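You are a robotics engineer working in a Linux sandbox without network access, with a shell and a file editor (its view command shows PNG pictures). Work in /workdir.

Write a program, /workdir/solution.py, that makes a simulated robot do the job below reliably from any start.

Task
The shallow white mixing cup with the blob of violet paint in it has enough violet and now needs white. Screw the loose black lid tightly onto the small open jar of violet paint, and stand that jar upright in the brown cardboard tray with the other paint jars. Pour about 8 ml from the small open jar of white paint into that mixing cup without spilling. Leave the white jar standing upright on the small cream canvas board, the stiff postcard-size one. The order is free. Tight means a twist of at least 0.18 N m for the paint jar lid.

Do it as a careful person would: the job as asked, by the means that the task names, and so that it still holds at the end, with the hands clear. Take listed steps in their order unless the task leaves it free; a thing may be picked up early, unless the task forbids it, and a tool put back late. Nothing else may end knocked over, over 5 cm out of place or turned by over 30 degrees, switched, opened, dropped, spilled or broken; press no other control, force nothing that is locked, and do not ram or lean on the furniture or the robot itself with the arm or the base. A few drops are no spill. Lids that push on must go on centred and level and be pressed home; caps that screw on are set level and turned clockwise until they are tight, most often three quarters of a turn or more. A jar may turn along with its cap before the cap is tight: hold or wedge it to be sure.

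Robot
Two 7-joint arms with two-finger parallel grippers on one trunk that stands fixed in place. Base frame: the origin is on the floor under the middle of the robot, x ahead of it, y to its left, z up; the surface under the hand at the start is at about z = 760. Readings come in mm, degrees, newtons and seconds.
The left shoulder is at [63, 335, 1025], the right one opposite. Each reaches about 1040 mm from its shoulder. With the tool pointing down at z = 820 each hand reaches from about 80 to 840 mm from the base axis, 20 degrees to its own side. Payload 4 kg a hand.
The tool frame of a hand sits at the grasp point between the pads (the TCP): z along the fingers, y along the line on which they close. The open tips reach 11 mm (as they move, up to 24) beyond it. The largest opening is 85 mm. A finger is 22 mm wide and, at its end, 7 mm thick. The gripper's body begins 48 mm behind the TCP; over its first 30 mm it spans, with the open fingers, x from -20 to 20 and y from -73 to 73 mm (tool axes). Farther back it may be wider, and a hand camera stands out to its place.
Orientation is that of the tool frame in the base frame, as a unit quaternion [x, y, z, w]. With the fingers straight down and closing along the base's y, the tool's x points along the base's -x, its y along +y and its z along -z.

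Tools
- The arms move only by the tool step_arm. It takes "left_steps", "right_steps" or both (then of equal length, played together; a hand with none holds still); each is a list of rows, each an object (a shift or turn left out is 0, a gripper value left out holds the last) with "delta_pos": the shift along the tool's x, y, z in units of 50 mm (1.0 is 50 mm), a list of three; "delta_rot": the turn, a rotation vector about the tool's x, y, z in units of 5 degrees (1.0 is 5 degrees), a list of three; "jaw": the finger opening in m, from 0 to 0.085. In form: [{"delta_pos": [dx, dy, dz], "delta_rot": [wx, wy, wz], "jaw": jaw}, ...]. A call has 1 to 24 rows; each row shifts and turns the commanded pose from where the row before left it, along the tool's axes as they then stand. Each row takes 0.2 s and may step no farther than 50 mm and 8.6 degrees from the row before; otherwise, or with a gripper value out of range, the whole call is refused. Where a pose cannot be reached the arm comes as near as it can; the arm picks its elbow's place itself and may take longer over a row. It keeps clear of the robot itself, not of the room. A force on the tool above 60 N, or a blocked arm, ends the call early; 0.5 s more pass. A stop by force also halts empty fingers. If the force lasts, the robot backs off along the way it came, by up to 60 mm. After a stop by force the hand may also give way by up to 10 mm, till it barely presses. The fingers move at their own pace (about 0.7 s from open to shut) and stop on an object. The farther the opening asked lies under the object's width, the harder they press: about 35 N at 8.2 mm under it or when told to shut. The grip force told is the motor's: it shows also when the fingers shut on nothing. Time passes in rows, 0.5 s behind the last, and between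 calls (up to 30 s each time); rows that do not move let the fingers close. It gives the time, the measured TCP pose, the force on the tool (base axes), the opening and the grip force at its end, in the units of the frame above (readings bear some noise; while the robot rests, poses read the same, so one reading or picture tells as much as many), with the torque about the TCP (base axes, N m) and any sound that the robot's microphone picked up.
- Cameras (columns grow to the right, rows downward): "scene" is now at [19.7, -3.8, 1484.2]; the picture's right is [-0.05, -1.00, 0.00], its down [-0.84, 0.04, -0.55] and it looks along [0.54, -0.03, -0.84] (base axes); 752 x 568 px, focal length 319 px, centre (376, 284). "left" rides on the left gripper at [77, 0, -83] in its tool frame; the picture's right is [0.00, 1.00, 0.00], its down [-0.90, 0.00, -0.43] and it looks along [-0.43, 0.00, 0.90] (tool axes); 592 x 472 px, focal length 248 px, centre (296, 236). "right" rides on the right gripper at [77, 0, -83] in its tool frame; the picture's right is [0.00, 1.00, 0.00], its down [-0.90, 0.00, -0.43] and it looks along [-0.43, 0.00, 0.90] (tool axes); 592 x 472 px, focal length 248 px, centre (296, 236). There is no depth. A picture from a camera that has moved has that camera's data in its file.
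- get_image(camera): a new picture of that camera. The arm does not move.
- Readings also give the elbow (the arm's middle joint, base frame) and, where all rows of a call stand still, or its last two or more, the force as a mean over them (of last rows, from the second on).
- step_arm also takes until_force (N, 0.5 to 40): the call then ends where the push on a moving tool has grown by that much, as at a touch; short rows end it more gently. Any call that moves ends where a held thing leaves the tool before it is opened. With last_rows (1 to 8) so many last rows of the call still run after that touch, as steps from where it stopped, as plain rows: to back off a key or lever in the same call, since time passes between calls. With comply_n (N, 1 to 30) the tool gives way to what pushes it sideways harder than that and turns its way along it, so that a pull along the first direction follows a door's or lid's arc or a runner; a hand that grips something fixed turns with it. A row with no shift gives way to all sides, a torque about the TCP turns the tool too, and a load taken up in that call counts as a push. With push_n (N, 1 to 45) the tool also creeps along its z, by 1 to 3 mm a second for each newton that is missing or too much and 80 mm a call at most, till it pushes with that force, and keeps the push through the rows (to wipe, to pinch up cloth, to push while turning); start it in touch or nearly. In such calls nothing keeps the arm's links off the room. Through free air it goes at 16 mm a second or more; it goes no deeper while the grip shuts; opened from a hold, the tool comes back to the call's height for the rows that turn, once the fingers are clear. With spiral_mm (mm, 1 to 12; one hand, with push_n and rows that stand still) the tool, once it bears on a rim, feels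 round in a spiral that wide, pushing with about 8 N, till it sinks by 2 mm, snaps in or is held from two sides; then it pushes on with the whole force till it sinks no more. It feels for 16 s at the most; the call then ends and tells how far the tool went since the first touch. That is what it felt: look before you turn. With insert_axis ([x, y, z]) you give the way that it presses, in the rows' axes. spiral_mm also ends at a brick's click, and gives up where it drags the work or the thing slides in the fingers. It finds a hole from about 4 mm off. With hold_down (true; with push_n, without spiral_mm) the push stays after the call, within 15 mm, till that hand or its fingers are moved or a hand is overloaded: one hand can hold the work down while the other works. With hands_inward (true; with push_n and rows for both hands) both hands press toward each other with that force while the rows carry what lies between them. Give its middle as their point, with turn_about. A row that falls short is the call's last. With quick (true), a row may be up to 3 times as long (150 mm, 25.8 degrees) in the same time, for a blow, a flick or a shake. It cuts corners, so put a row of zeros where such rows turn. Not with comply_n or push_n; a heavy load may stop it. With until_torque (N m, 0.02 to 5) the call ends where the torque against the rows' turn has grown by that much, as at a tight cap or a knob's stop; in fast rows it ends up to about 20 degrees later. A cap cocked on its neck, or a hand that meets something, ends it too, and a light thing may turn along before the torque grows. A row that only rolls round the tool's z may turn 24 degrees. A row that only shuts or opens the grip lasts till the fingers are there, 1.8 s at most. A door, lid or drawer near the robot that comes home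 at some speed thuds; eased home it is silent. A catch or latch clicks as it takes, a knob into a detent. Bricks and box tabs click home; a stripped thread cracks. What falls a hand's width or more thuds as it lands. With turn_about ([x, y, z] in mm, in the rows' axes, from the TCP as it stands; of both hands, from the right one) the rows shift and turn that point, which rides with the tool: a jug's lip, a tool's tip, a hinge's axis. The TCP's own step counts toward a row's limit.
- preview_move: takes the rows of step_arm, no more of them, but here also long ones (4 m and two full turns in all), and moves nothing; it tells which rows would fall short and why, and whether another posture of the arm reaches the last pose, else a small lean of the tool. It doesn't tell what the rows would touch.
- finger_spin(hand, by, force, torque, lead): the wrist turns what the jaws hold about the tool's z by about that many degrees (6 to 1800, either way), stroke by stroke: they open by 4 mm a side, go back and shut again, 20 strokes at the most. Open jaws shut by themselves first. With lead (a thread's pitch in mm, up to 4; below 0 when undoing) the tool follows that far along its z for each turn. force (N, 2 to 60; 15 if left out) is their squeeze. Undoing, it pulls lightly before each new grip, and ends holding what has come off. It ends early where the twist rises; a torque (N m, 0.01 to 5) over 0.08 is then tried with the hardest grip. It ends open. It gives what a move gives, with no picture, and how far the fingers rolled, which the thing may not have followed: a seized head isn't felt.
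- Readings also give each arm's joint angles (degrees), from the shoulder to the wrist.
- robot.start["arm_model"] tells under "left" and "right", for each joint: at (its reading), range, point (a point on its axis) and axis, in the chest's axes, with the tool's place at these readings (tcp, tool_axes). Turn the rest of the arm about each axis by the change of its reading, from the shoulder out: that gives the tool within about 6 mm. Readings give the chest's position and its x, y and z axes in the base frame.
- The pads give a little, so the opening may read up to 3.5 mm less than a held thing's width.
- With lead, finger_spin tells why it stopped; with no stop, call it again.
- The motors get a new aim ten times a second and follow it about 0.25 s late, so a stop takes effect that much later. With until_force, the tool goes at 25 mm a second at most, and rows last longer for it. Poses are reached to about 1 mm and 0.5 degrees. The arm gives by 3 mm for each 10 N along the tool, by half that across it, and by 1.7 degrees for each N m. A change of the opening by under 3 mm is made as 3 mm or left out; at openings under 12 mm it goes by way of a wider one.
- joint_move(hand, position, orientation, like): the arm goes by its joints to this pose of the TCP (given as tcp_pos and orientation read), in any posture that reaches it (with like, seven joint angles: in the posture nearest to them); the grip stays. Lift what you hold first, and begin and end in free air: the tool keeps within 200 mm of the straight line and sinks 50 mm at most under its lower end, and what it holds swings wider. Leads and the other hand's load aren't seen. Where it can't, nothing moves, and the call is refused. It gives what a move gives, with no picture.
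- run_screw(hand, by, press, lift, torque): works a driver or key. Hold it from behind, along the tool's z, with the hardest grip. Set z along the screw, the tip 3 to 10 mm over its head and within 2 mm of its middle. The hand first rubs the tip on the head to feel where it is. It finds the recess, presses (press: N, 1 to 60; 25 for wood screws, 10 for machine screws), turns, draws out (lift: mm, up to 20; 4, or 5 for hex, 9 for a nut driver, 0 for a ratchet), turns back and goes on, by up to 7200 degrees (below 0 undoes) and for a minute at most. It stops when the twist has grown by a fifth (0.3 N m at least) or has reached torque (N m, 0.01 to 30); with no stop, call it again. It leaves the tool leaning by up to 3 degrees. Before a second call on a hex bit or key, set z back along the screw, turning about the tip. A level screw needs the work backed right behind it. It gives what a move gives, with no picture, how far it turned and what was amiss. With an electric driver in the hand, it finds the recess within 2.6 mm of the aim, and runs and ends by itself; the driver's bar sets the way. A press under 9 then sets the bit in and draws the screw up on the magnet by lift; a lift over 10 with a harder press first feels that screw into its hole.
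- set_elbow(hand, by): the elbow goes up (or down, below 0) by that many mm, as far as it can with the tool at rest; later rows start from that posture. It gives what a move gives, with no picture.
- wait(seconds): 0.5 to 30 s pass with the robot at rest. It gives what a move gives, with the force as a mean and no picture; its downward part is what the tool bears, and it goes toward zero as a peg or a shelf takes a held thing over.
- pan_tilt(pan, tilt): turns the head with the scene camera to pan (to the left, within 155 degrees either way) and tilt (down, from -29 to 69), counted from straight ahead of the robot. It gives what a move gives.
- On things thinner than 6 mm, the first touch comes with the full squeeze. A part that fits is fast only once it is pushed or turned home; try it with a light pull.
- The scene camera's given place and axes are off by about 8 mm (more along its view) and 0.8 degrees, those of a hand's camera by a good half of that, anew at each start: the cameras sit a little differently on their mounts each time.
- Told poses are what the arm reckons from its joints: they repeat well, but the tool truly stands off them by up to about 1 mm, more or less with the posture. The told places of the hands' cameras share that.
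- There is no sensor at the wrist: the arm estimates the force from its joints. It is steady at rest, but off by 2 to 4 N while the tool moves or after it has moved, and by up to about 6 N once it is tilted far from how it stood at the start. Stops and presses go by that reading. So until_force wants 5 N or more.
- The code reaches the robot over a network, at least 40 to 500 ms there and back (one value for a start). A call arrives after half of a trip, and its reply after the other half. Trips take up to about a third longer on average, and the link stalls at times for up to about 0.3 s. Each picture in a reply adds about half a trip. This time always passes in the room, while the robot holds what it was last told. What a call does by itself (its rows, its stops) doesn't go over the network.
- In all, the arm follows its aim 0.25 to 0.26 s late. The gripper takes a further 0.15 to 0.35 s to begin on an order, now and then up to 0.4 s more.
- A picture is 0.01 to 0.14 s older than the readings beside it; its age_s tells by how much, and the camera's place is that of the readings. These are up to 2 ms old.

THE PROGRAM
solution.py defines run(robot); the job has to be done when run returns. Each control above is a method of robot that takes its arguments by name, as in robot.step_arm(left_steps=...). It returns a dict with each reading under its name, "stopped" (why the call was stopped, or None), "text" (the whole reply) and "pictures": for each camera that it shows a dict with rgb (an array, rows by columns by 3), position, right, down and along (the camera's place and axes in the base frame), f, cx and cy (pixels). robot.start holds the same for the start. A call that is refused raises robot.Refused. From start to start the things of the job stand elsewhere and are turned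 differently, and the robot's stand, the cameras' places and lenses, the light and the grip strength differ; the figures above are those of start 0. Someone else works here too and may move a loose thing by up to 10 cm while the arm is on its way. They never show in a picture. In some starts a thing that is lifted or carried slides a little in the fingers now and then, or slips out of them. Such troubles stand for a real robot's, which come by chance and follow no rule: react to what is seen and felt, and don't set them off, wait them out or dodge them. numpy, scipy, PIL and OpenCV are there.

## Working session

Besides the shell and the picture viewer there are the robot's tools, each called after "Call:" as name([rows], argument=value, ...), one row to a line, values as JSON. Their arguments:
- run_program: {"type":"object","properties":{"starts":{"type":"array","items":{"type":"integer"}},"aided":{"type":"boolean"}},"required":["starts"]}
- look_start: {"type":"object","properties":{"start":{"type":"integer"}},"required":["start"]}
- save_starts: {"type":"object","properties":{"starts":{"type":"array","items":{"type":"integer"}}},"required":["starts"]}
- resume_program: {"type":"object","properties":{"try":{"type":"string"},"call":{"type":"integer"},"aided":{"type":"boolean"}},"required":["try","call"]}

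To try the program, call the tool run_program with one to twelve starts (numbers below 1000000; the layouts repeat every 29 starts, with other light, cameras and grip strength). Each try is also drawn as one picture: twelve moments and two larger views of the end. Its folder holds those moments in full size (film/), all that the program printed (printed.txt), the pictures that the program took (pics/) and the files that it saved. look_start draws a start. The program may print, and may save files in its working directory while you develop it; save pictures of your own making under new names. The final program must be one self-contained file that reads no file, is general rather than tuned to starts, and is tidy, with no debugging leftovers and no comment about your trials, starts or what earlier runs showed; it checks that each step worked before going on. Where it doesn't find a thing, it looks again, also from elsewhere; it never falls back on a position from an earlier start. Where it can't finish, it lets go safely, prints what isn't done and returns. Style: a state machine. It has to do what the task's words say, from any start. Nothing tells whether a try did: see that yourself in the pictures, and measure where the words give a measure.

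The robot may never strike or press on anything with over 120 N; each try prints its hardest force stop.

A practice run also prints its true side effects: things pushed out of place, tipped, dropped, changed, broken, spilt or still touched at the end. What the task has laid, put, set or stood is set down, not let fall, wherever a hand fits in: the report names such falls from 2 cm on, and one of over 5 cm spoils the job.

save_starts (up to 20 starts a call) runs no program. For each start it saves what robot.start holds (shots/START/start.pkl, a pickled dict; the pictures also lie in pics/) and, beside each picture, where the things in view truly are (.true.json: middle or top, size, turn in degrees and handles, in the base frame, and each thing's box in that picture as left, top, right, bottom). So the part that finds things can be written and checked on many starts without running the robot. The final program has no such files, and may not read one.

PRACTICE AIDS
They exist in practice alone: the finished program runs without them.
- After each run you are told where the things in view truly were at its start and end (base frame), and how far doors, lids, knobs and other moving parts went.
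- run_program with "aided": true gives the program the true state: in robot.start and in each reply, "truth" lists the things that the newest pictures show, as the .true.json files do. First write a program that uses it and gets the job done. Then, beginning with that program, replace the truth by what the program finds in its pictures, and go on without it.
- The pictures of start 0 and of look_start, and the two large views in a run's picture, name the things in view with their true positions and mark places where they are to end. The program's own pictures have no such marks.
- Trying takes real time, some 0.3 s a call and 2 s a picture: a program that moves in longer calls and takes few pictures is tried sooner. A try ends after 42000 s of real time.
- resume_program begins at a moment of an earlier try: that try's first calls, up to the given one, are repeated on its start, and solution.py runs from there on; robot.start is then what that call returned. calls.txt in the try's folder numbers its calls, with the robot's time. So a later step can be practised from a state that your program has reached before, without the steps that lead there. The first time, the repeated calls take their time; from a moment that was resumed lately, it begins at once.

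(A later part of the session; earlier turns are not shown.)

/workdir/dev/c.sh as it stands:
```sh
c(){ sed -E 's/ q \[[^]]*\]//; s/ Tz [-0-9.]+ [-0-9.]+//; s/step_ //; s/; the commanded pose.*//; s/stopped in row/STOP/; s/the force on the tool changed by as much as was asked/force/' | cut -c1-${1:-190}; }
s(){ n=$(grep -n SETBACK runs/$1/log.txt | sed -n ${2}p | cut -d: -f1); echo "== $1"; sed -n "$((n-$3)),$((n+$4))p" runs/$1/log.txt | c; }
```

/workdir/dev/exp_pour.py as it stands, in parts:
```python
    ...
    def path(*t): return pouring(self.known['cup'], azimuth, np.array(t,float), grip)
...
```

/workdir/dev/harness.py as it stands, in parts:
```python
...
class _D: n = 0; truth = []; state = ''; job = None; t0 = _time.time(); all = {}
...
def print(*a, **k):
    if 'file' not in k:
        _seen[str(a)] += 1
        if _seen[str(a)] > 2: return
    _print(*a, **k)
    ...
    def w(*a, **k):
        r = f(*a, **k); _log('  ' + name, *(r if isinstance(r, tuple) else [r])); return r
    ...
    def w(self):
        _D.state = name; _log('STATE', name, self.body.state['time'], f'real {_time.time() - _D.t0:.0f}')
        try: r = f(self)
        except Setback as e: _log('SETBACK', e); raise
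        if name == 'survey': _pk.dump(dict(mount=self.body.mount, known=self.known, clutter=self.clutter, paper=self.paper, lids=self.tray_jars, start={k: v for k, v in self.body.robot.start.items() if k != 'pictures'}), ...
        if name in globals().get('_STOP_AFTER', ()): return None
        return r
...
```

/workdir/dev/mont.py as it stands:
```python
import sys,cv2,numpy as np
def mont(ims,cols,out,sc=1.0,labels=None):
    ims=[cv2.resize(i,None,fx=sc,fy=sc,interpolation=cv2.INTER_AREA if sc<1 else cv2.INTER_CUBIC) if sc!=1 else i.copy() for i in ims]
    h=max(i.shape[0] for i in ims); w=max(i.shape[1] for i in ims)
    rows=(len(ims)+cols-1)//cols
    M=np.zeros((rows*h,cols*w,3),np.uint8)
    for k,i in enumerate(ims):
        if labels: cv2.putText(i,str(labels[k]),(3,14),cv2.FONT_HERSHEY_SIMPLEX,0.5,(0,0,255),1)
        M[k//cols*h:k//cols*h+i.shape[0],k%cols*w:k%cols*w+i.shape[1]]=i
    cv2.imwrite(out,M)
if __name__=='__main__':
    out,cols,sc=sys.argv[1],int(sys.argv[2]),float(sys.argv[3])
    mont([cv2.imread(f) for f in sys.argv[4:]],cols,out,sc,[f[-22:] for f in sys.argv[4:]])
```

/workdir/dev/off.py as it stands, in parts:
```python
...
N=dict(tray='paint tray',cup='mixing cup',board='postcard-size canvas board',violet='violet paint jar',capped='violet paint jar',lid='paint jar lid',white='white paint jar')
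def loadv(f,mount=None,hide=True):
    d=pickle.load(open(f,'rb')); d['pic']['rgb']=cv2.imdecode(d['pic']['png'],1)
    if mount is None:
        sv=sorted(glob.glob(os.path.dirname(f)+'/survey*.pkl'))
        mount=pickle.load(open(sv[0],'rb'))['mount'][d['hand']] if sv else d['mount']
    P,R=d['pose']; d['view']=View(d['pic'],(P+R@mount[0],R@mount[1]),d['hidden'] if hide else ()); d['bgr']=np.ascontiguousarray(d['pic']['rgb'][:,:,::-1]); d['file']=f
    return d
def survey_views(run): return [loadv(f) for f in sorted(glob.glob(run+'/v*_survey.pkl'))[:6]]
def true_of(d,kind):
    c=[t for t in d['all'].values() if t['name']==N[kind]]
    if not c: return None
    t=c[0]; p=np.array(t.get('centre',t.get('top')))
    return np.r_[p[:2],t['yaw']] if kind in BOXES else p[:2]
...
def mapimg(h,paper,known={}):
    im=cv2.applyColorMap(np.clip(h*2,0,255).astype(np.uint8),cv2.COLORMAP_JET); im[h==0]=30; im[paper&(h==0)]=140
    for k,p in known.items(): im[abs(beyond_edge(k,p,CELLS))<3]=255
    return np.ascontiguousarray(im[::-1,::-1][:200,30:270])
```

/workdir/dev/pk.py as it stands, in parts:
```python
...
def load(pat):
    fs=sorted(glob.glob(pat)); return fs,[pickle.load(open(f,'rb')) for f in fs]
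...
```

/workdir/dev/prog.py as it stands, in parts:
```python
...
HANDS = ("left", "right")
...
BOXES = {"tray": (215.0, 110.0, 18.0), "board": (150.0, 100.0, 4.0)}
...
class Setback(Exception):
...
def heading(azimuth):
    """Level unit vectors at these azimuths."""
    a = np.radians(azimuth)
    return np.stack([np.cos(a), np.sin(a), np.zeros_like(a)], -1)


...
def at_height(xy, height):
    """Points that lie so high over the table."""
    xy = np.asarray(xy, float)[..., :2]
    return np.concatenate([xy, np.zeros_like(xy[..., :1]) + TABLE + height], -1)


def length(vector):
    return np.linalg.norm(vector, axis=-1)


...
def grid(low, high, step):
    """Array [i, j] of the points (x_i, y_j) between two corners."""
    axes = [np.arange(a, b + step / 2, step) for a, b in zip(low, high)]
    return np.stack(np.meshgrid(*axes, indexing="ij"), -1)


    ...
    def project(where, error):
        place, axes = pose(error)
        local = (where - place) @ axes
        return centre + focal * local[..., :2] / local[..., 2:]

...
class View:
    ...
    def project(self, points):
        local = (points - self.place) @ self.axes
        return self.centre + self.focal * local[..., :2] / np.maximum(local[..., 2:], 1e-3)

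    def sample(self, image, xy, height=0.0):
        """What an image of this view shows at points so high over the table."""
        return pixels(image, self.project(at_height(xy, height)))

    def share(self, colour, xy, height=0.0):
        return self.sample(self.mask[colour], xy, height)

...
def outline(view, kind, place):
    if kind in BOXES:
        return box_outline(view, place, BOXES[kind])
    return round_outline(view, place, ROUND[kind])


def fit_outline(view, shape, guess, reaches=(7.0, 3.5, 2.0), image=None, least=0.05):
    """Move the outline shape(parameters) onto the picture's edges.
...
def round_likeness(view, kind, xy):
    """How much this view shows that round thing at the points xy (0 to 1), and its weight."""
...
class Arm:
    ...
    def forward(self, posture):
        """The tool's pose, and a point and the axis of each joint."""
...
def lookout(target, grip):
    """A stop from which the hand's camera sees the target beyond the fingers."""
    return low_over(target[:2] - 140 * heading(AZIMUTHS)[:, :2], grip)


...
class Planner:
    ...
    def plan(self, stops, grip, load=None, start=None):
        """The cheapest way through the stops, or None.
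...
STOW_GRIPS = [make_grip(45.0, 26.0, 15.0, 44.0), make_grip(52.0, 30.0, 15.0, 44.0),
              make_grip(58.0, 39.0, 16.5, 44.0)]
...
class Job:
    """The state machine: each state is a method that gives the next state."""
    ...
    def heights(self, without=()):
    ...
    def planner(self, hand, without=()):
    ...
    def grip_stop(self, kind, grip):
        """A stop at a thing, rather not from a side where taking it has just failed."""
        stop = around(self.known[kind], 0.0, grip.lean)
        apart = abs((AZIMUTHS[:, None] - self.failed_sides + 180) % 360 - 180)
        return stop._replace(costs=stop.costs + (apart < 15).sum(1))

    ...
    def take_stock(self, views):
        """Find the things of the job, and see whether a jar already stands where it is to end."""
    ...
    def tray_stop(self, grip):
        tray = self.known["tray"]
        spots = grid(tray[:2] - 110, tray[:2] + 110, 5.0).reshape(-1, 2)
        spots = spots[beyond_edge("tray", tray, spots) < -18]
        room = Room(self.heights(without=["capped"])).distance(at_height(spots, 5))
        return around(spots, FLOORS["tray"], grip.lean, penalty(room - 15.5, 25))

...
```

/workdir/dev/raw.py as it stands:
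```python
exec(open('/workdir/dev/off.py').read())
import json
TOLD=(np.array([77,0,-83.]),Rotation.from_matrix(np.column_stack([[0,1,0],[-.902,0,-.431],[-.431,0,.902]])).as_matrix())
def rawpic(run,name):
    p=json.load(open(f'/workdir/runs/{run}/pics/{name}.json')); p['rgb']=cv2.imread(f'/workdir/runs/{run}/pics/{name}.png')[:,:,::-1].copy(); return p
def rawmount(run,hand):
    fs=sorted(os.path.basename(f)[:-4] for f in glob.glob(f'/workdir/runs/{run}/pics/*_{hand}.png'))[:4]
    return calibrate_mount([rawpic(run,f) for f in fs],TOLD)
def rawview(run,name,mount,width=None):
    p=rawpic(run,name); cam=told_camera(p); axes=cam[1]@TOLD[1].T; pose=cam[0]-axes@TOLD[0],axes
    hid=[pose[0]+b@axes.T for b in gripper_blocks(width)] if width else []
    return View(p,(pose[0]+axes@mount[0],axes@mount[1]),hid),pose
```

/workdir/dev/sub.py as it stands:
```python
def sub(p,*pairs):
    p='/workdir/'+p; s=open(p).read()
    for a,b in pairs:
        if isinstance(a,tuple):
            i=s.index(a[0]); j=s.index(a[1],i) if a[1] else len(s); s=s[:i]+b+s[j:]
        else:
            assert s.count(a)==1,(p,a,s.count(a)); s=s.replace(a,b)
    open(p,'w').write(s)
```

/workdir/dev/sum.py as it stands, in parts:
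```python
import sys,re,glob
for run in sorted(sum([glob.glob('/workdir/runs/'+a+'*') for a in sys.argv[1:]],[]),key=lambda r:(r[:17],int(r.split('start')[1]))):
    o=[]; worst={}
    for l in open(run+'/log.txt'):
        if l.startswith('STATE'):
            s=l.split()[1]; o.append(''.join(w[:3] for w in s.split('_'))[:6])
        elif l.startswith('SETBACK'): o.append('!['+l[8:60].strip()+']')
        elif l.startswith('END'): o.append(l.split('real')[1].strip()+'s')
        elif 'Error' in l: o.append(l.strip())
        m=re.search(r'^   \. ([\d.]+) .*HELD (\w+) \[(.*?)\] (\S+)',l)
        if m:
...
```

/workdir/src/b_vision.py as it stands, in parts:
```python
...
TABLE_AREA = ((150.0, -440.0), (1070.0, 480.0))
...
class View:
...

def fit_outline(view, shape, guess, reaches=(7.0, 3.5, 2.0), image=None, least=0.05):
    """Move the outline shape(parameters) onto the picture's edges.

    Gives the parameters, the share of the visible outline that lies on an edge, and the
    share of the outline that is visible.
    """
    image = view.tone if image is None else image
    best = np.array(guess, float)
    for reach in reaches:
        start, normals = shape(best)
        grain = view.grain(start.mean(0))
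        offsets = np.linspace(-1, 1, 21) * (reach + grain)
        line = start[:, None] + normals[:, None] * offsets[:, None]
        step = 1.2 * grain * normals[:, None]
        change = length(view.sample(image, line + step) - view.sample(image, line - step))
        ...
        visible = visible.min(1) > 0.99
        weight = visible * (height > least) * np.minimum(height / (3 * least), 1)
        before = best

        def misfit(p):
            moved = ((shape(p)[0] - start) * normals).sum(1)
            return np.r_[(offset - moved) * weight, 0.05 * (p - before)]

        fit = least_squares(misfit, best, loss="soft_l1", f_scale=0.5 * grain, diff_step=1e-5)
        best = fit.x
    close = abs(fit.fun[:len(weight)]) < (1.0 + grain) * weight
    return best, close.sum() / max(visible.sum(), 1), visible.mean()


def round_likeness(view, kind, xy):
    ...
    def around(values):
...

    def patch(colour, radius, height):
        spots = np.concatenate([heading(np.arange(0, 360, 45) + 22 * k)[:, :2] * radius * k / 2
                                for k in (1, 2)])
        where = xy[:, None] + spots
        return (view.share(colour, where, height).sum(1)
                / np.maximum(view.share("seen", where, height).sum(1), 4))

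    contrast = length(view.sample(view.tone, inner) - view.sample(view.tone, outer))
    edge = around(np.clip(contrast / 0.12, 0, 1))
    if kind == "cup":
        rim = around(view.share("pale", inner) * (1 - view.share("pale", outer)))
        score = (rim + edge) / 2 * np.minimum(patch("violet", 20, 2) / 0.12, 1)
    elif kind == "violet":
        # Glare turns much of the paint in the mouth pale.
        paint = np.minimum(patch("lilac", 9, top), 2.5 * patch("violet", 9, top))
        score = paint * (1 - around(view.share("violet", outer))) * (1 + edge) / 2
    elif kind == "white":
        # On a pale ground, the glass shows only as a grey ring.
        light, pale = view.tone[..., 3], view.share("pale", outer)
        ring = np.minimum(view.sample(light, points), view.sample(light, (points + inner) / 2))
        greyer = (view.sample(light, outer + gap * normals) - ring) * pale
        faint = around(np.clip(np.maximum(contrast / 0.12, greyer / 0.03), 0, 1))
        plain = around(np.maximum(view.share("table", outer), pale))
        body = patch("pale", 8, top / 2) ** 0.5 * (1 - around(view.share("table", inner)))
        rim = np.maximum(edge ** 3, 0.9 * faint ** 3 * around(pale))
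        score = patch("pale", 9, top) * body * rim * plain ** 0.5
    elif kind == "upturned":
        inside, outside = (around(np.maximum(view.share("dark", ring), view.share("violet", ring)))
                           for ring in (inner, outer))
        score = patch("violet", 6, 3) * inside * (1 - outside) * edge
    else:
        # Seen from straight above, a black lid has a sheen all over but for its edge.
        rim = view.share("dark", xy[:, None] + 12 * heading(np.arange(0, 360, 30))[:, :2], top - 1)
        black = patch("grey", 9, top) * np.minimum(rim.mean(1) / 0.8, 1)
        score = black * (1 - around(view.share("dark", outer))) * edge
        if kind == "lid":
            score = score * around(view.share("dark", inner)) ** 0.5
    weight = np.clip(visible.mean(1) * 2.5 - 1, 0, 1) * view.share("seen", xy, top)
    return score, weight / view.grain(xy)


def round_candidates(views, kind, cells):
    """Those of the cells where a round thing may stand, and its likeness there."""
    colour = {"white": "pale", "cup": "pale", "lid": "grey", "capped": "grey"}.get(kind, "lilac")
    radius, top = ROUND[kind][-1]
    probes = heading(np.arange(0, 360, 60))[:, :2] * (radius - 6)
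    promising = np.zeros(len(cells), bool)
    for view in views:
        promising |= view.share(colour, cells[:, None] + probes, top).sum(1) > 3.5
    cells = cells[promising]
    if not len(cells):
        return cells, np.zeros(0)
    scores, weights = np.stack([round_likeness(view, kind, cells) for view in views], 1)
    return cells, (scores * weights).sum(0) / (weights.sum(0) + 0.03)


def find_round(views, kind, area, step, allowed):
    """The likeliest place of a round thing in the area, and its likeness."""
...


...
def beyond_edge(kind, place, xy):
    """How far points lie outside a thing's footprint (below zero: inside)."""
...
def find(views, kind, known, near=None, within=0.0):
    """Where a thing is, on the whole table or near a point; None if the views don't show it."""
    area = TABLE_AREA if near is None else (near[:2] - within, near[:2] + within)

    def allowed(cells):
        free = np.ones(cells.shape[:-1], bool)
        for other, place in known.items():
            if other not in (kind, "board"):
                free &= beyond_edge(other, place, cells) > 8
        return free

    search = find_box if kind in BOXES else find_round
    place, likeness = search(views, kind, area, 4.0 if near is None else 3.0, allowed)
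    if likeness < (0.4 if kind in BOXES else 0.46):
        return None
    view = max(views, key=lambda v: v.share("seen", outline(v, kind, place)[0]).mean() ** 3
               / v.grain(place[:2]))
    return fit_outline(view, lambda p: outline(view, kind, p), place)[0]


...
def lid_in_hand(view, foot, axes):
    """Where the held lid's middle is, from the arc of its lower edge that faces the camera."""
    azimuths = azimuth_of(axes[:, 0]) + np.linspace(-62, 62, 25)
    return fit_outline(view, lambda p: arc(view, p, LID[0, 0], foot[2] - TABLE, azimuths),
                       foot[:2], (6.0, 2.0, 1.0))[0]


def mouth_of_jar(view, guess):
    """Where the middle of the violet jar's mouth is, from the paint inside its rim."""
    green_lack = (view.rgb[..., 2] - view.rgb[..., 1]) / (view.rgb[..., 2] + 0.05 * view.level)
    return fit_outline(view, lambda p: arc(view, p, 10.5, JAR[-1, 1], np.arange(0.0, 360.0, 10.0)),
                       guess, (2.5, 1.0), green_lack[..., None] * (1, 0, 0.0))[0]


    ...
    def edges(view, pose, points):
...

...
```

```bash
cd /workdir && python3 dev/sum.py 020; . dev/c.sh; s 020_start1005 1 22 2; s 020_start1006 1 14 14; s 020_start1009 1 10 4; grep -h "sinking" runs/020_*/log.txt | sort | uniq -c
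```

```text
020_start1004 sur brilid holjar taklid sealid scrlid takcap stocap takwhi pou plawhi fin 877s
020_start1005 sur brilid holjar shijar ![the violet jar is not where it was] rec sur brilid holjar shijar holjar taklid sealid scrlid takcap stocap takwhi pou plawhi fin 985s
020_start1006 sur brilid holjar taklid sealid scrlid takcap stocap <298.2 capped [1.7, -1.8, -15.6] 0> ![the capped violet jar has slid in the right hand] rec sur takcap stocap takwhi pou plawhi fin 1098s
020_start1009 sur brilid holjar shijar holjar taklid sealid scrlid takcap stocap <354.3 capped [7.2, -1.8, -14.6] 1> ![the capped violet jar slipped out of the left hand] rec sur takcap stocap takwhi pou plawhi fin 1206s
== 020_start1005
  find tray 0.0 [791.7, -15.4, 107.0] ERR [0.7, -1.4] 3.6s
  find cup 0.0 [415.0, -115.9] ERR [-1.0, 0.1] 1.9s
  find board 0.0 [268.2, -151.6, 70.0] ERR [0.2, 0.4] 8.3s
  find violet 0.0 [558.0, -88.9] ERR [-1.0, -5.9] 0.1s
  find white 0.0 [288.5, 176.3] ERR [0.5, 0.3] 3.5s
  find lid 0.0 [601.9, 187.3] ERR [1.9, -2.7] 0.8s
STATE bring_lid_near 53.5 real 64
  plan 0.0 None cost 3.04 [380.0, -500.0, 270.0, 14.9, 0.0] [270.0] [13.0, 11.0, 50.0, 101.0, -9.0, 72.0, 54.0] 0.1s
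   . 69.4 joint r 0  [380.1, -499.8, 270.1, 14.9, 0.2] w 85.1 0.0 F [1.0, -0.2, -0.4]
  plan 0.0 None cost 0.35 [601.9, 187.3, 0.0, -40.0, 0.0] [164.1] [39.0, 44.0, 50.0, 71.0, -33.0, 79.0, 48.0] 0.1s
STATE hold_jar 69.4 real 76
  plan 66.0 None cost 7.31 [558.0, -88.9, 0.0, 60.0, 66.0] [168.1] [22.0, 42.0, 50.0, 131.0, -102.0, 93.0, 155.0] 0.0s
STATE shift_jar 69.4 real 76
  plan 45.0 violet cost 1.33 [558.0, -88.9, 0.0, 80.0, 45.0] [460.0, 0.0, 0.0, 110.0, 45.0] [161.5, 15.0] [13.0, 33.0, 25.0, 102.0, -66.0, 68.0, 127.0] 1.7s
   . 75.9 joint r 0  [550.1, -133.8, 161.1, 80.1, 44.8] w 85.1 0.0 F [-2.4, 0.5, -0.2]
   . 77.5 r 2  [550.0, -133.9, 161.1, 80.1, 44.8] w 49.9 0.1 F [-2.6, 0.5, -0.1]
  pic 7 right
  find violet 135.0 [559.1, -82.5] ERR [0.1, 0.5] 0.0s
   . 79.8 r 8  [559.1, -81.9, 46.9, 79.7, 45.5] w 49.9 0.1 F [-2.1, 0.3, 0.3]
   . 80.8 r 2  [559.1, -82.1, 45.8, 80.2, 44.9] w 49.9 0.1 F [-2.2, 0.3, 0.4]
  pic 8 right
  find violet 135.0 None ERR [559.0, -83.0, 779.0] 0.0s
SETBACK the violet jar is not where it was
STATE recover 80.8 real 89
   . 81.9 l 2  [380.3, 499.9, 270.1, -15.1, -0.1] w 85.1 0.1 F [0.6, 0.4, -0.8]
== 020_start1006
   . 290.2 r 2  [545.8, -93.3, 0.6, 70.0, 45.0] w 43.7 0.0 F [-0.7, 1.2, 1.8]
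   . 291.3 r 2  [544.5, -94.1, -0.7, 69.9, 45.0] w 43.7 0.0 F [-0.3, 1.4, 1.3]
   . 292.4 r 2  [545.4, -93.3, 0.6, 70.0, 45.0] w 43.7 0.0 F [-1.4, 1.1, 0.0]
   . 293.4 r 2  [545.2, -94.1, -0.6, 69.9, 45.0] w 43.7 0.1 F [-2.0, 1.2, 0.8]
   . 295.1 r 2  [545.2, -94.2, -0.4, 70.0, 45.0] w 30.9 38.0 F [-2.0, 1.1, 0.9]
  pic 16 right ('violet', [547.0, -93.0, 779.0], 58.0, 0)
STATE stow_capped 295.1 real 541
  plan 45.0 capped cost 2.71 [669.3, -93.9, 15.0, 40.0, 45.0] [726.6, -13.9, 2.0, 80.0, 45.0] [15.0, 35.0]  0.1s
   . 296.8 r 2  [545.1, -94.3, 15.0, 70.0, 44.9] w 30.9 37.3 F [-1.6, 0.9, -0.9] HELD capped [1.8, -1.3, 1.0] 0
  pic 17 right ('violet', [547.0, -93.0, 795.0], 58.0, 0)
  sinking -0.0
   . 298.2 r 2  [576.6, -93.7, 15.6, 62.7, 45.0] w 28.8 23.7 F [-2.5, 1.3, 0.5] HELD capped [1.7, -1.8, -15.6] 0
  pic 18 right ('violet', [578.0, -93.0, 779.0], 50.0, 0)
  sinking 15.0
SETBACK the capped violet jar has slid in the right hand
STATE recover 298.2 real 550
   . 300.0 l 2  [379.9, 499.5, 270.0, 15.7, 0.2] w 44.1 0.1 F [-0.9, -0.8, -0.8]
   . 301.5 r 2  [576.3, -94.3, 0.7, 62.9, 45.0] w 44.1 0.1 F [-2.9, 2.4, -0.4]
   . 302.8 r 3  [575.9, -94.2, 38.4, 62.7, 44.9] w 44.1 0.1 F [-1.7, 1.4, -1.4]
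   . 304.1 r 3  [563.0, -119.4, 138.8, 62.8, 44.9] w 44.1 0.0 F [-0.8, 1.4, -0.8]
STATE survey 304.1 real 556
   . 305.8 l 2  [379.9, 499.4, 270.0, 15.7, 0.2] w 85.3 0.0 F [-0.6, -0.5, -0.4]
   . 307.5 r 2  [563.2, -119.3, 138.3, 62.9, 45.0] w 85.3 0.0 F [-0.6, 1.9, -1.0]
  plan 0.0 None cost 0.29 [380.0, -500.0, 270.0, 62.9, 0.0] [270.0] [-49.0, 10.0, -25.0, 99.0, 5.0, 71.0, 86.0] 0.1s
   . 311.0 joint r 0  [379.7, -500.7, 270.2, 62.9, 0.1] w 85.3 0.1 F [1.8, -0.2, -3.3]
  plan 0.0 None cost 0.54 [417.0, 160.0, 257.0, 160.0, 0.0] [257.0] [-23.0, 31.0, -75.0, 95.0, 31.0, 78.0, 143.0] 0.0s
   . 318.3 joint l 0  [416.6, 159.7, 257.2, 160.0, -0.0] w 85.3 0.0 F [0.0, 0.5, -1.6]
  pic 19 left
  plan 0.0 None cost 0.58 [580.0, 190.0, 240.0, 70.0, 0.0] [240.0] [-9.0, 42.0, -50.0, 68.0, 31.0, 84.0, -107.0] 0.0s
== 020_start1009
   . 347.6 l 2  [499.6, -98.8, -0.8, 19.9, 58.0] w 45.0 0.1 F [-1.9, -0.4, 1.4]
   . 348.8 l 2  [501.5, -98.4, 0.7, 19.9, 58.0] w 45.0 0.1 F [-2.8, 0.4, 1.3]
   . 350.5 l 2  [501.3, -98.3, 0.6, 19.9, 58.1] w 28.8 42.8 F [-2.7, -0.2, 1.5]
  pic 26 left ('violet', [501.0, -99.0, 779.0], -147.0, 0)
STATE stow_capped 350.5 real 489
  plan 58.0 capped cost 3.83 [717.5, 18.6, 15.0, 20.0, 58.0] [869.1, -3.6, 2.0, 20.0, 58.0] [15.0, 75.0]  0.1s
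   . 352.4 l 2  [501.3, -98.5, 15.2, 19.9, 58.0] w 28.8 42.8 F [-2.2, 0.0, -0.8] HELD capped [-0.4, -0.4, -0.2] 0
  pic 27 left ('violet', [501.0, -99.0, 794.0], -147.0, 0)
  sinking -0.0
   . 354.3 l 2  [532.7, -81.7, 14.6, 20.1, 58.1] w 0.0 34.4 F [-2.7, -0.4, 1.1] HELD capped [7.2, -1.8, -14.6] 1 STOP 2 (left hand): the held thing left the tool
SETBACK the capped violet jar slipped out of the left hand
STATE recover 354.3 real 498
   . 356.0 l 2  [532.6, -81.7, 14.5, 20.1, 58.3] w 44.3 0.0 F [-2.6, -0.4, 1.0]
   . 357.1 l 2  [532.4, -81.6, 43.1, 20.1, 58.1] w 44.3 0.0 F [-1.2, -0.7, -0.6]
   . 358.5 l 3  [500.4, -92.4, 141.3, 20.2, 58.3] w 44.3 0.1 F [-4.0, -0.6, 0.8]
    104   sinking -0.0
      2   sinking 1.0
      1   sinking 15.0
```

```bash
cd /workdir && cat > /tmp/t.py <<'E'
exec(open('/workdir/dev/off.py').read())
d=loadv(glob.glob('runs/020_start1005/v008*')[0]); v=d['view']; xy=np.array([559,-83.])
c=grid((549,-93),(569,-73),1.).reshape(-1,2); s,w=round_likeness(v,'violet',c); print(s.max(),c[s.argmax()],w.max())
for col in('violet','lilac'): print([round(float(v.share(col,xy+r*heading(np.arange(0,360,15))[:,:2],38).mean()),2) for r in range(0,17)])
hsv=cv2.cvtColor(v.rgb,cv2.COLOR_RGB2HSV)
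for r in(0,3,6,8,10,12): print('   ',r,np.percentile(v.sample(hsv,xy+r*heading(np.arange(0,360,15))[:,:2],38),[10,50,90],axis=0).T.round(2).tolist())
u=v.project(at_height(xy,38)).round().astype(int)
cr=lambda im:cv2.resize(im[u[1]-50:u[1]+50,u[0]-50:u[0]+50],None,fx=4,fy=4,interpolation=0)
cv2.imwrite('/tmp/a.png',np.hstack([cr((v.rgb[...,::-1]*255).astype(np.uint8)),cr(np.dstack([v.mask['violet'],v.mask['lilac'],1-v.mask['seen']]).astype(np.uint8)*255)]))
E
python3 /tmp/t.py
```

```text
0.41599124953791033 [559. -82.] 1.2888157538222003
[0.0, 0.0, 0.0, 0.0, 0.1, 0.13, 0.08, 0.0, 0.0, 0.01, 0.17, 0.06, 0.04, 0.05, 0.0, 0.0, 0.0]
[0.0, 0.25, 0.43, 0.47, 0.53, 0.53, 0.46, 0.38, 0.25, 0.61, 0.76, 0.98, 0.65, 0.36, 0.02, 0.0, 0.0]
    0 [[249.24, 249.24, 249.24], [0.09, 0.09, 0.09], [0.88, 0.88, 0.88]]
    3 [[168.1, 248.11, 249.61], [0.01, 0.12, 0.29], [0.7, 0.84, 0.91]]
    6 [[193.94, 248.14, 250.26], [0.01, 0.12, 0.34], [0.63, 0.82, 0.91]]
    8 [[179.39, 240.95, 248.03], [0.01, 0.09, 0.2], [0.73, 0.86, 0.91]]
    10 [[238.56, 244.23, 247.6], [0.08, 0.26, 0.36], [0.5, 0.65, 0.87]]
    12 [[218.46, 242.43, 246.58], [0.08, 0.18, 0.28], [0.46, 0.58, 0.68]]
```

View /tmp/a.png

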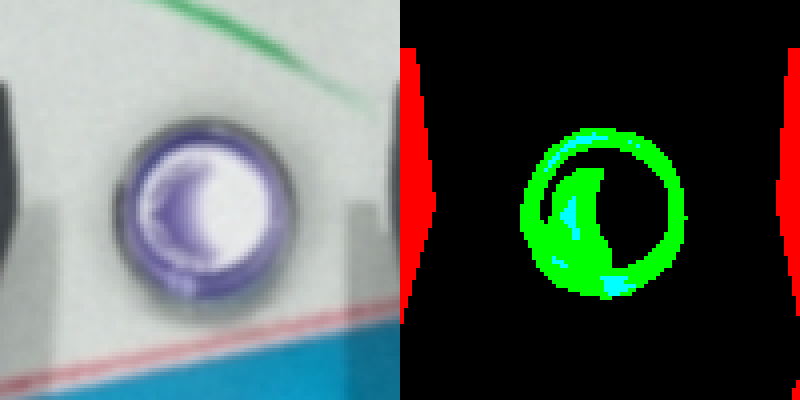

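```bash
cd /workdir && python3 - <<'E'
exec(open('/workdir/dev/sub.py').read())
sub('src/b_vision.py',
('''        # Glare turns much of the paint in the mouth pale.
        paint = np.minimum(patch("lilac", 9, top), 2.5 * patch("violet", 9, top))
        score = paint * (1 - around(view.share("violet", outer))) * (1 + edge) / 2
''','''        # Glare may turn the paint in the mouth white, all but a ring along the rim.
        glaring = (patch("lilac", 9, top) + patch("pale", 9, top)).clip(0, 1)
        ringed = np.minimum(ring_share("lilac", 11, top) / 0.8, 1)
        paint = np.maximum(patch("violet", 9, top), 0.9 * glaring * ringed)
        score = paint * (1 - around(view.share("lilac", outer))) * (1 + edge) / 2
'''),
('''    contrast = length(view.sample(view.tone, inner)''','''    def ring_share(colour, radius, height):
        ring = xy[:, None] + radius * heading(np.arange(0, 360, 30))[:, :2]
        return view.share(colour, ring, height).mean(1)

    contrast = length(view.sample(view.tone, inner)'''),
('''        rim = view.share("dark", xy[:, None] + 12 * heading(np.arange(0, 360, 30))[:, :2], top - 1)
        black = patch("grey", 9, top) * np.minimum(rim.mean(1) / 0.8, 1)
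''','''        black = patch("grey", 9, top) * np.minimum(ring_share("dark", 12, top - 1) / 0.8, 1)
'''),
('''    promising = np.zeros(len(cells), bool)
    for view in views:
        promising |= view.share(colour, cells[:, None] + probes, top).sum(1) > 3.5
''','''    promising, least = np.zeros(len(cells), bool), 0.5 if kind == "violet" else 3.5
    for view in views:
        promising |= view.share(colour, cells[:, None] + probes, top).sum(1) > least
'''))
E
cat > /tmp/t.py <<'E'
exec(open('/workdir/dev/raw.py').read())
A=lambda c:np.ones(len(c),bool); p=np.array([559,-83.])
d=loadv(glob.glob('runs/020_start1005/v008*')[0])
for o in((0,0),(1.5,1.5),(-1.5,1.5),(0,1.5)): print(find_round([d['view']],'violet',(p+o-135,p+o+135),3.,A),find([d['view']],'violet',{},p+o,135))
run='019_start1005'; m=rawmount(run,'right')
for n in('026','028','062','093','124'):
    v,pose=rawview(run,n+'_right',m,50.)
    print(n,find_round([v],'violet',(p-135,p+135),3.,A),find([v],'violet',{},p,135))
rows=[]
for run in sorted(glob.glob('runs/01[1-8]_*')+glob.glob('runs/020*')):
    V=survey_views(run)
    if len(V)<6: continue
    t=true_of(V[-1],'violet'); sv=pickle.load(open(sorted(glob.glob(run+'/survey*.pkl'))[0],'rb'))
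    if t is None: continue
    cells=grid(*TABLE_AREA,4.).reshape(-1,2)
    for k in('tray','cup'): cells=cells[beyond_edge(k,sv['known'][k],cells)>8]
    c,l=round_candidates([d['view'] for d in V],'violet',cells); near=length(c-t)<25
    rows.append((l[near].max(initial=0),l[~near].max(initial=0),length(c[l.argmax()]-t)))
    if rows[-1][1]>.3: print(run,rows[-1],c[~near][l[~near].argmax()])
rows=np.array(rows); print(len(rows),np.percentile(rows,[0,10,50,90,100],axis=0).round(2))
rows=[]
for f in sorted(glob.glob('runs/01[2-8]_*/v*_hold_jar.pkl')+glob.glob('runs/01[2-8]_*/v*_shift_jar.pkl')):
    d=loadv(f)
    if d['holds'][d['hand']] or 'violet' not in d['known']: continue
    t=true_of(d,'violet'); p=find([d['view']],'violet',d['known'],t,135.)
    rows.append((find_round([d['view']],'violet',(t-30,t+30),3.,A)[1],99 if p is None else length(p-t)))
rows=np.array(rows); print(len(rows),np.percentile(rows,[0,2,10,50,90,98,100],axis=0).round(2))
# surveys after capping: nothing may pass for the open violet jar
for run in sorted(glob.glob('runs/01[2-8]_*')+glob.glob('runs/020*')):
    fs=sorted(glob.glob(run+'/v*_survey.pkl')); sv=sorted(glob.glob(run+'/survey*.pkl'))
    for i in range(1,len(sv)):
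        k=pickle.load(open(sv[i],'rb'))['known']
        if 'violet' in k or len(fs)<6*i+6 or 'cup' not in k or 'tray' not in k: continue
        cells=grid(*TABLE_AREA,4.).reshape(-1,2)
        for n in('tray','cup'): cells=cells[beyond_edge(n,k[n],cells)>8]
        c,l=round_candidates([loadv(f)['view'] for f in fs[6*i:6*i+6]],'violet',cells); print(run[5:],i,l.max(initial=0).round(2),end='; ')
E
python3 /tmp/t.py
```

```text
(array([559., -83.]), np.float64(0.8075822955211039)) [558.67236562 -86.31318549]
(array([560.5, -84.5]), np.float64(0.7177612180584808)) [559.46194997 -86.48110802]
(array([560.5, -84.5]), np.float64(0.7177612180584808)) [559.46194997 -86.48110802]
(array([559. , -84.5]), np.float64(0.7219997789566792)) [558.77999565 -86.4352074 ]
026 (array([559., -86.]), np.float64(0.7315827003966485)) [558.18790308 -92.49672004]
028 (array([559., -83.]), np.float64(0.764463613205263)) [558.63879526 -84.01381269]
062 (array([559., -83.]), np.float64(0.7153487055782881)) [558.14957589 -86.41685863]
093 (array([559., -86.]), np.float64(0.7033691113594347)) [557.48660868 -86.72300844]
124 (array([559., -83.]), np.float64(0.8426388198851243)) [558.28235002 -85.21941861]
runs/015_start56 (np.float64(0.776992200852735), np.float64(0.34222880764509633), np.float64(1.4142135623730951)) [674. -28.]
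67 [[0.7  0.08 1.  ]
 [0.74 0.1  1.  ]
 [0.82 0.14 1.41]
 [0.88 0.19 3.61]
 [0.92 0.34 4.47]]
178 [[0.8  0.12]
 [0.84 0.39]
 [0.87 0.6 ]
 [0.96 1.35]
 [0.98 2.48]
 [0.98 3.4 ]
 [0.98 4.67]]
012_start0 1 0.81; 012_start0 3 0.12; 012_start0 4 0.12; 012_start0 5 0.15; 012_start0 6 0.12; 012_start0 7 0.13; 012_start0 8 0.15; 012_start0 9 0.12; 012_start13 1 0.02; 012_start13 2 0.02; 012_start13 3 0.02; 012_start13 4 0.02; 012_start13 5 0.03; 012_start13 6 0.02; 012_start13 7 0.01; 012_start13 8 0.02; 012_start13 9 0.02; 012_start2 1 0.03; 012_start2 2 0.03; 012_start2 3 0.02; 012_start2 4 0.01; 012_start2 5 0.03; 012_start2 6 0.04; 012_start2 7 0.02; 012_start20 1 0.11; 012_start20 2 0.1; 012_start20 3 0.09; 012_start20 4 0.11; 012_start20 5 0.11; 012_start20 6 0.09; 012_start20 7 0.1; 012_start22 1 0.12; 015_start37 2 0.02; 015_start43 1 0.02; 015_start43 2 0.01; 015_start43 3 0.01; 015_start43 4 0.02; 015_start43 5 0.02; 015_start43 6 0.01; 015_start43 7 0.01; 015_start43 8 0.02; 015_start51 1 0.02; 015_start51 2 0.03; 015_start51 3 0.03; 015_start51 4 0.02; 015_start51 5 0.03; 015_start51 6 0.02; 015_start51 7 0.06; 016_start71 2 0.13; 018_start1 1 0.09; 018_start5 2 0.17; 020_start1006 1 0.1; 020_start1009 1 0.1; 
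```

```bash
cd /workdir && cat > dev/t_reach.py <<'E'
exec(open('/workdir/dev/raw.py').read())
from multiprocessing import Pool
A=lambda c:np.ones(len(c),bool)
RE=[(7,3.5,2),(4.5,3,2),(3.5,2),(2.5,2),(2,)]
def job(f):
    d=loadv(f)
    if d['holds'][d['hand']]: return []
    st=d['state']; kind={'take_lid':'lid','take_capped':'capped','take_white':'white'}.get(st,'violet')
    if kind not in d['known']: return []
    c=[np.array(t['centre']) for t in d['truth'] if t['name']==N[kind] and 'centre' in t]
    if not c: return []
    t=min(c,key=lambda x:length(x[:2]-d['known'][kind]))[:2]; v=d['view']; out=[]
    rng=np.random.default_rng(len(f))
    for o in rng.uniform(-1.5,1.5,(3,2)):
        p,l=find_round([v],kind,(t+o-30,t+o+30),3.,A)
        if l<.46: return []
        out.append((kind,bool(d['stance'][2]<90),[length(p-t)]+[length(fit_outline(v,lambda q:outline(v,kind,q),p,r)[0]-t) for r in RE]))
    return out
fs=[f for r in('01[2-8]','020') for s in('hold_jar','shift_jar','take_lid','take_capped','take_white') for f in glob.glob(f'runs/{r}_*/v*_{s}.pkl')]
R=sum(Pool(4).map(job,fs),[])
for kind in('violet','white','capped','lid'):
    for close in(False,True):
        E=np.array([r[2] for r in R if r[:2]==(kind,close)]); print(kind,close,len(E),*[np.percentile(e,[50,95,100]).round(1) for e in E.T])
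E
nproc; python3 dev/t_reach.py
```

```text
2
violet False 288 [2.4 5.1 6.4] [1.6 3.4 8.1] [1.6 3.4 7.6] [1.7 3.3 6.5] [1.7 3.3 5.1] [1.8 3.4 5.5]
violet True 288 [2.2 3.4 5.5] [1.2 2.9 4.4] [1.2 2.8 4.3] [1.2 2.5 4.3] [1.2 2.5 4.3] [1.4 2.6 4.5]
white False 189 [1.8 3.5 4.6] [1.3 2.9 3.2] [1.3 2.9 3.2] [1.3 2.8 3.2] [1.3 2.8 3.2] [1.2 2.8 3.2]
white True 189 [1.2 3.4 3.8] [1.2 2.5 3.3] [1.2 2.6 3.3] [1.2 2.5 3.3] [1.2 2.6 3.3] [1.2 2.6 3.3]
capped False 162 [2.9 4.3 5.5] [2.1 3.9 4.5] [2.1 3.9 4.5] [2.1 3.9 4.5] [2.1 3.9 4.5] [2.3 3.7 4.4]
capped True 135 [2.9 3.9 4.7] [1.9 3.5 4.3] [1.9 3.5 4.3] [1.9 3.5 4.3] [1.9 3.5 4.3] [2.  3.5 4.2]
lid False 120 [2.4 4.6 6.2] [1.8 4.1 5.4] [1.8 4.1 5.4] [1.8 4.1 5.4] [1.8 4.  5.4] [2.  3.9 5.6]
lid True 120 [2.4 4.6 6.2] [1.7 3.5 4.3] [1.7 3.5 4.3] [1.8 3.5 4.3] [1.8 3.5 4.3] [1.8 3.6 4.5]
```

```bash
cd /workdir && python3 - <<'E'
exec(open('/workdir/dev/sub.py').read())
sub('src/b_vision.py',
('''def fit_outline(view, shape, guess, reaches=(7.0, 3.5, 2.0), image=None, least=0.05):''','''def fit_outline(view, shape, guess, reaches, image=None, least=0.05):'''),
('''    return fit_outline(view, lambda p: outline(view, kind, p), place)[0]
''','''    reaches = (7.0, 3.5, 2.0) if kind in (*BOXES, "cup") else (2.5, 2.0)
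    return fit_outline(view, lambda p: outline(view, kind, p), place, reaches)
'''),
('''    """Move the outline shape(parameters) onto the picture's edges.

    Gives the parameters, the share of the visible outline that lies on an edge, and the
    share of the outline that is visible.
    """
''','''    """The parameters that put the outline shape(parameters) onto the picture's edges."""
'''),
('''        fit = least_squares(misfit, best, loss="soft_l1", f_scale=0.5 * grain, diff_step=1e-5)
        best = fit.x
    close = abs(fit.fun[:len(weight)]) < (1.0 + grain) * weight
    return best, close.sum() / max(visible.sum(), 1), visible.mean()
''','''        best = least_squares(misfit, best, loss="soft_l1", f_scale=0.5 * grain, diff_step=1e-5).x
    return best
'''),
('''(6.0, 2.0, 1.0))[0]''','''(6.0, 2.0, 1.0))'''),
('''green_lack[..., None] * (1, 0, 0.0))[0]''','''green_lack[..., None] * (1, 0, 0.0))'''))
E
grep -n "fit_outline" src/*.py
cat > /tmp/t.py <<'E'
exec(open('/workdir/dev/raw.py').read())
from multiprocessing import Pool
def job(run):
    V=survey_views(run)
    if len(V)<6: return None
    sv=pickle.load(open(sorted(glob.glob(run+'/survey*.pkl'))[0],'rb')); k={n:sv['known'][n] for n in('tray','cup','board') if n in sv['known']}; o=[]
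    for kind in('violet','white','lid'):
        c=[np.array(t['centre'])[:2] for t in V[-1]['all'].values() if t['name']==N[kind]]
        p=find([d['view'] for d in V],kind,k)
        if p is not None: k[kind]=p
        o+=[99 if p is None or not c else length(p-c[0]),length(sv['known'][kind]-c[0]) if c and kind in sv['known'] else 99]
    return o
R=np.array([r for r in Pool(2).map(job,sorted(glob.glob('runs/01[3-6]_*')+glob.glob('runs/020*'))) if r]); print(len(R)); print(np.percentile(R,[50,90,100],axis=0).round(1))
E
python3 /tmp/t.py
cat > /tmp/t2.py <<'E'
exec(open('/workdir/dev/raw.py').read())
run='019_start1004'; names=sorted(os.path.basename(f)[:-4] for f in glob.glob(f'runs/{run}/pics/*.png') if 'scene' not in f); print(names[:32])
E
python3 /tmp/t2.py; grep -n -A6 "STATE take_capped" runs/020_start1004/log.txt | cut -c1-200; grep "  plan 4\|  plan 5" runs/020_start1004/log.txt | cut -c1-220 | head
```

```text
src/b_vision.py:182:def fit_outline(view, shape, guess, reaches, image=None, least=0.05):
src/b_vision.py:361:    return fit_outline(view, lambda p: outline(view, kind, p), place, reaches)
src/b_vision.py:386:    return fit_outline(view, lambda p: arc(view, p, LID[0, 0], foot[2] - TABLE, azimuths),
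src/b_vision.py:393:    return fit_outline(view, lambda p: arc(view, p, 10.5, JAR[-1, 1], np.arange(0.0, 360.0, 10.0)),
50
[[  1.8   3.    1.4   1.4   2.3   5.3]
 [  3.5  99.    2.5   2.7   4.7  99. ]
 [  5.2  99.    3.4   3.4 261.1 261.2]]
['000_left', '000_right', '006_left', '009_left', '012_left', '016_right', '019_right', '022_right', '028_right', '030_right', '038_right', '042_left', '044_left', '054_left', '064_left', '146_left', '148_left', '151_left', '154_right', '157_right', '159_right', '164_right', '166_right', '172_right', '174_right', '176_right', '177_right', '179_right', '181_right', '182_right', '190_right', '195_left']
144:STATE take_capped 255.4 real 379
145-  plan 0.0 None cost 0.27 [380.0, 500.0, 270.0, 125.9, 0.0] [270.0] [-7.0, 9.0, 25.0, 101.0, -4.0, 71.0, -93.0] 0.1s
146-   . 258.8 joint l 0  [379.2, 500.4, 270.5, 125.8, 0.1] w 37.6 0.0 F [0.3, -0.1, 0.5] Tz -0.41 0.03 q [-6, 9, 26, 101, -4, 72, -93]
147-  plan 0.0 None cost 0.29 [380.0, -500.0, 270.0, 98.6, 0.0] [270.0] [-7.0, 9.0, 25.0, 101.0, -4.0, 71.0, 131.0] 0.1s
148-   . 263.3 joint r 0  [379.8, -500.1, 269.9, 98.5, 0.0] w 50.4 0.0 F [-1.6, -0.6, -1.7] Tz -0.39 -0.18 q [-7, 9, 24, 101, -4, 71, 131]
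149-  plan 45.0 capped cost 2.5 [521.8, 100.1, 0.0, 40.0, 45.0] [724.7, 38.2, 15.0, -10.0, 45.0] [857.5, 63.8, 2.0, -20.0, 45.0] [153.4, 15.0, 35.0] [58.0, 34.0, 0.0, 96.0, 49.0, 68.0, -125.0] 0.7s
150-  plan 45.0 capped cost 3.18 [521.8, 100.1, 0.0, 0.0, 45.0] [722.5, 13.8, 15.0, 0.0, 45.0] [857.5, 73.8, 2.0, 0.0, 45.0] [153.4, 15.0, 35.0] [66.0, 34.0, 0.0, 98.0, -118.0, -47.0, 70.0] 0.6s
  plan 45.0 capped cost 2.5 [521.8, 100.1, 0.0, 40.0, 45.0] [724.7, 38.2, 15.0, -10.0, 45.0] [857.5, 63.8, 2.0, -20.0, 45.0] [153.4, 15.0, 35.0] [58.0, 34.0, 0.0, 96.0, 49.0, 68.0, -125.0] 0.7s
  plan 45.0 capped cost 3.18 [521.8, 100.1, 0.0, 0.0, 45.0] [722.5, 13.8, 15.0, 0.0, 45.0] [857.5, 73.8, 2.0, 0.0, 45.0] [153.4, 15.0, 35.0] [66.0, 34.0, 0.0, 98.0, -118.0, -47.0, 70.0] 0.6s
  plan 52.0 capped cost 3.08 [521.8, 100.1, 0.0, 10.0, 52.0] [722.5, 13.8, 15.0, 0.0, 52.0] [857.5, 68.8, 2.0, -10.0, 52.0] [150.8, 15.0, 35.0] [66.0, 31.0, 0.0, 111.0, -94.0, -41.0, 52.0] 0.6s
  plan 58.0 capped cost 2.82 [521.8, 100.1, 0.0, 10.0, 58.0] [724.7, 38.2, 15.0, -10.0, 58.0] [857.5, 63.8, 2.0, -10.0, 58.0] [142.3, 15.0, 35.0] [69.0, 33.0, 0.0, 114.0, -84.0, -47.0, 39.0] 0.6s
  plan 45.0 capped cost 2.16 [724.7, 38.2, 15.0, -10.0, 45.0] [857.5, 63.8, 2.0, -20.0, 45.0] [15.0, 35.0]  0.1s
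  plan 52.0 white cost 4.71 [404.8, 186.0, 0.0, -110.0, 52.0] [416.8, 92.8, 15.0, -110.0, 52.0] [406.0, 25.3, 15.0, -120.0, 52.0] [488.6, -77.3, 15.0, -120.0, 52.0] [418.6, -198.5, 4.0, -120.0, 52.0] [163.7, 15.0, 15.0, 
  plan 52.0 white cost 3.86 [404.8, 186.0, 0.0, 100.0, 52.0] [393.3, -176.6, 15.0, 100.0, 52.0] [394.3, -108.3, 15.0, 110.0, 52.0] [442.9, -336.4, 15.0, 100.0, 52.0] [418.6, -198.5, 4.0, 100.0, 52.0] [163.7, 55.0, 15.0, 
```

```bash
cd /workdir && cat dev/fake.py | head -40; sed -n '112,132p' runs/019_start1004/calls.txt | tr '\n' ';'; cat > /tmp/t.py <<'E'
exec(open('/workdir/dev/raw.py').read())
run='019_start1004'; M={h:rawmount(run,h) for h in HANDS}
V=[rawview(run,n,M[n[4:]],85.)[0] for n in('006_left','009_left','012_left','016_right','019_right','022_right')]
sv=pickle.load(open('runs/020_start1004/survey1.pkl','rb')); st=dict(sv['start']); st['pictures']={h:rawpic(run,'000_'+h) for h in HANDS}
class R: start=st
j=Job(R); j.take_stock(V); print(j.known,j.tray_jars.round(),sv['known'],sv['lids'].round())
cv2.imwrite('/tmp/a.png',cv2.resize(np.hstack([mapimg(j.heights(),j.paper,j.known),mapimg(sv['clutter'],sv['paper'],sv['known'])]),None,fx=3,fy=3,interpolation=0))
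j.known['capped']=j.known.pop('violet'); j.known.pop('lid')
S=j.body.state=dict(st)
for h,q in(('left',[-6,9,26,101,-4,72,-93]),('right',[-7,9,24,101,-4,71,131])):
    S[h+'_joint angles']=q; P,A=j.body.arms[h].forward(np.radians(q))[0]; S[h+'_tcp_pos']=P; S[h+'_orientation']=Rotation.from_matrix(A).as_quat()
for h in HANDS:
    pl=j.planner(h,['capped','board'])
    for g in STOW_GRIPS:
        p=pl.plan([j.grip_stop('capped',g),lookout(j.known['tray'],g),j.tray_stop(g)],g,'capped'); print(h,g.lean,p and p.cost)
E
python3 /tmp/t.py
```

```text
"""offline Job from a logged survey"""
exec(open('/workdir/dev/off.py').read())
def fake_job(run,n=1,restock=False):
    s=pickle.load(open(f'{run}/survey{n}.pkl','rb'))
    class R: start=dict(s['start'],pictures=pickle.load(open('/workdir/shots/0/start.pkl','rb'))['pictures']); Refused=Exception
    j=Job(R); j.known=dict(s['known']); j.clutter=s['clutter']; j.paper=s['paper']; j.tray_jars=s['lids']
    if restock: j.take_stock([d['view'] for d in survey_views(run)])
    j.body.state=dict(j.body.state)
    return j
def put_arm(j,hand,q):
    q=np.array(q,float); (p,R),_,_=j.body.arms[hand].forward(np.radians(q))
    j.body.state.update({hand+'_joint angles':q,hand+'_tcp_pos':p,hand+'_orientation':Rotation.from_matrix(R).as_quat()})
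def job_at(run,pic):
    """the Job as it stood at a picture"""
    import re,ast
    n=0; q={}
    for l in open(run+'/log.txt'):
        if l.startswith('STATE survey'): n+=1
        m=re.match(r'   \. [\d.]+ \w+ (\w) .* q (\[.*?\])',l)
        if m: q[m[1]]=ast.literal_eval(m[2])
        if l.startswith(f'  pic {pic} '): break
    j=fake_job(run,n); d=loadv(glob.glob(run+'/v%03d_*.pkl'%pic)[0]); j.known=dict(d['known'])
    for h in HANDS: put_arm(j,h,q[h[0]])
    h=d['hand']; j.body.grip[h]=Grip(*d['grip']); j.body.holds=d['holds']; j.hand=h
    return j,d
112 256.3 s step_arm;113 257.3 s step_arm;114 259.2 s step_arm;115 260.9 s step_arm;116 273.7 s joint_move;117 273.9 s get_image;118 287.4 s joint_move;119 287.5 s get_image;120 293.2 s joint_move;121 293.3 s get_image;122 299.7 s joint_move;123 305.1 s joint_move;124 305.3 s get_image;125 318.9 s joint_move;126 319.1 s get_image;127 324.6 s joint_move;128 324.9 s get_image;129 340.3 s joint_move;130 351.7 s joint_move;131 353.4 s step_arm;132 353.6 s get_image;{'tray': array([861.58520401,  14.21190077,  73.66795089]), 'cup': array([368.82918136, -38.23799407]), 'board': array([ 418.28959545, -198.09057917,  164.87257167]), 'violet': array([523.3661212, 102.6020188]), 'white': array([405.93071176, 185.81197484]), 'lid': array([649.96219657, 139.86953363])} [[-75. -27.]
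 [ 75. -27.]
 [-76.  28.]
 [-25.  28.]
 [-25. -26.]
 [ 25. -27.]] {'tray': array([862.53826735,  13.84910589,  73.65829016]), 'cup': array([368.95775395, -38.77183772]), 'board': array([ 418.63545695, -198.52918926,  164.79300918]), 'violet': array([523.90706887, 103.89468103]), 'white': array([404.78765233, 186.00755832]), 'lid': array([650.86291721, 139.60016239])} [[-75. -26.]
 [ 76. -25.]
 [-76.  30.]
 [-25.  29.]
 [-24. -26.]
 [ 26. -26.]]
left 45.0 2.6076986669189677
left 52.0 2.7223041896135
left 58.0 2.764131272899953
right 45.0 3.152003985514593
right 52.0 3.078407755538085
right 58.0 2.6341407573383373
```

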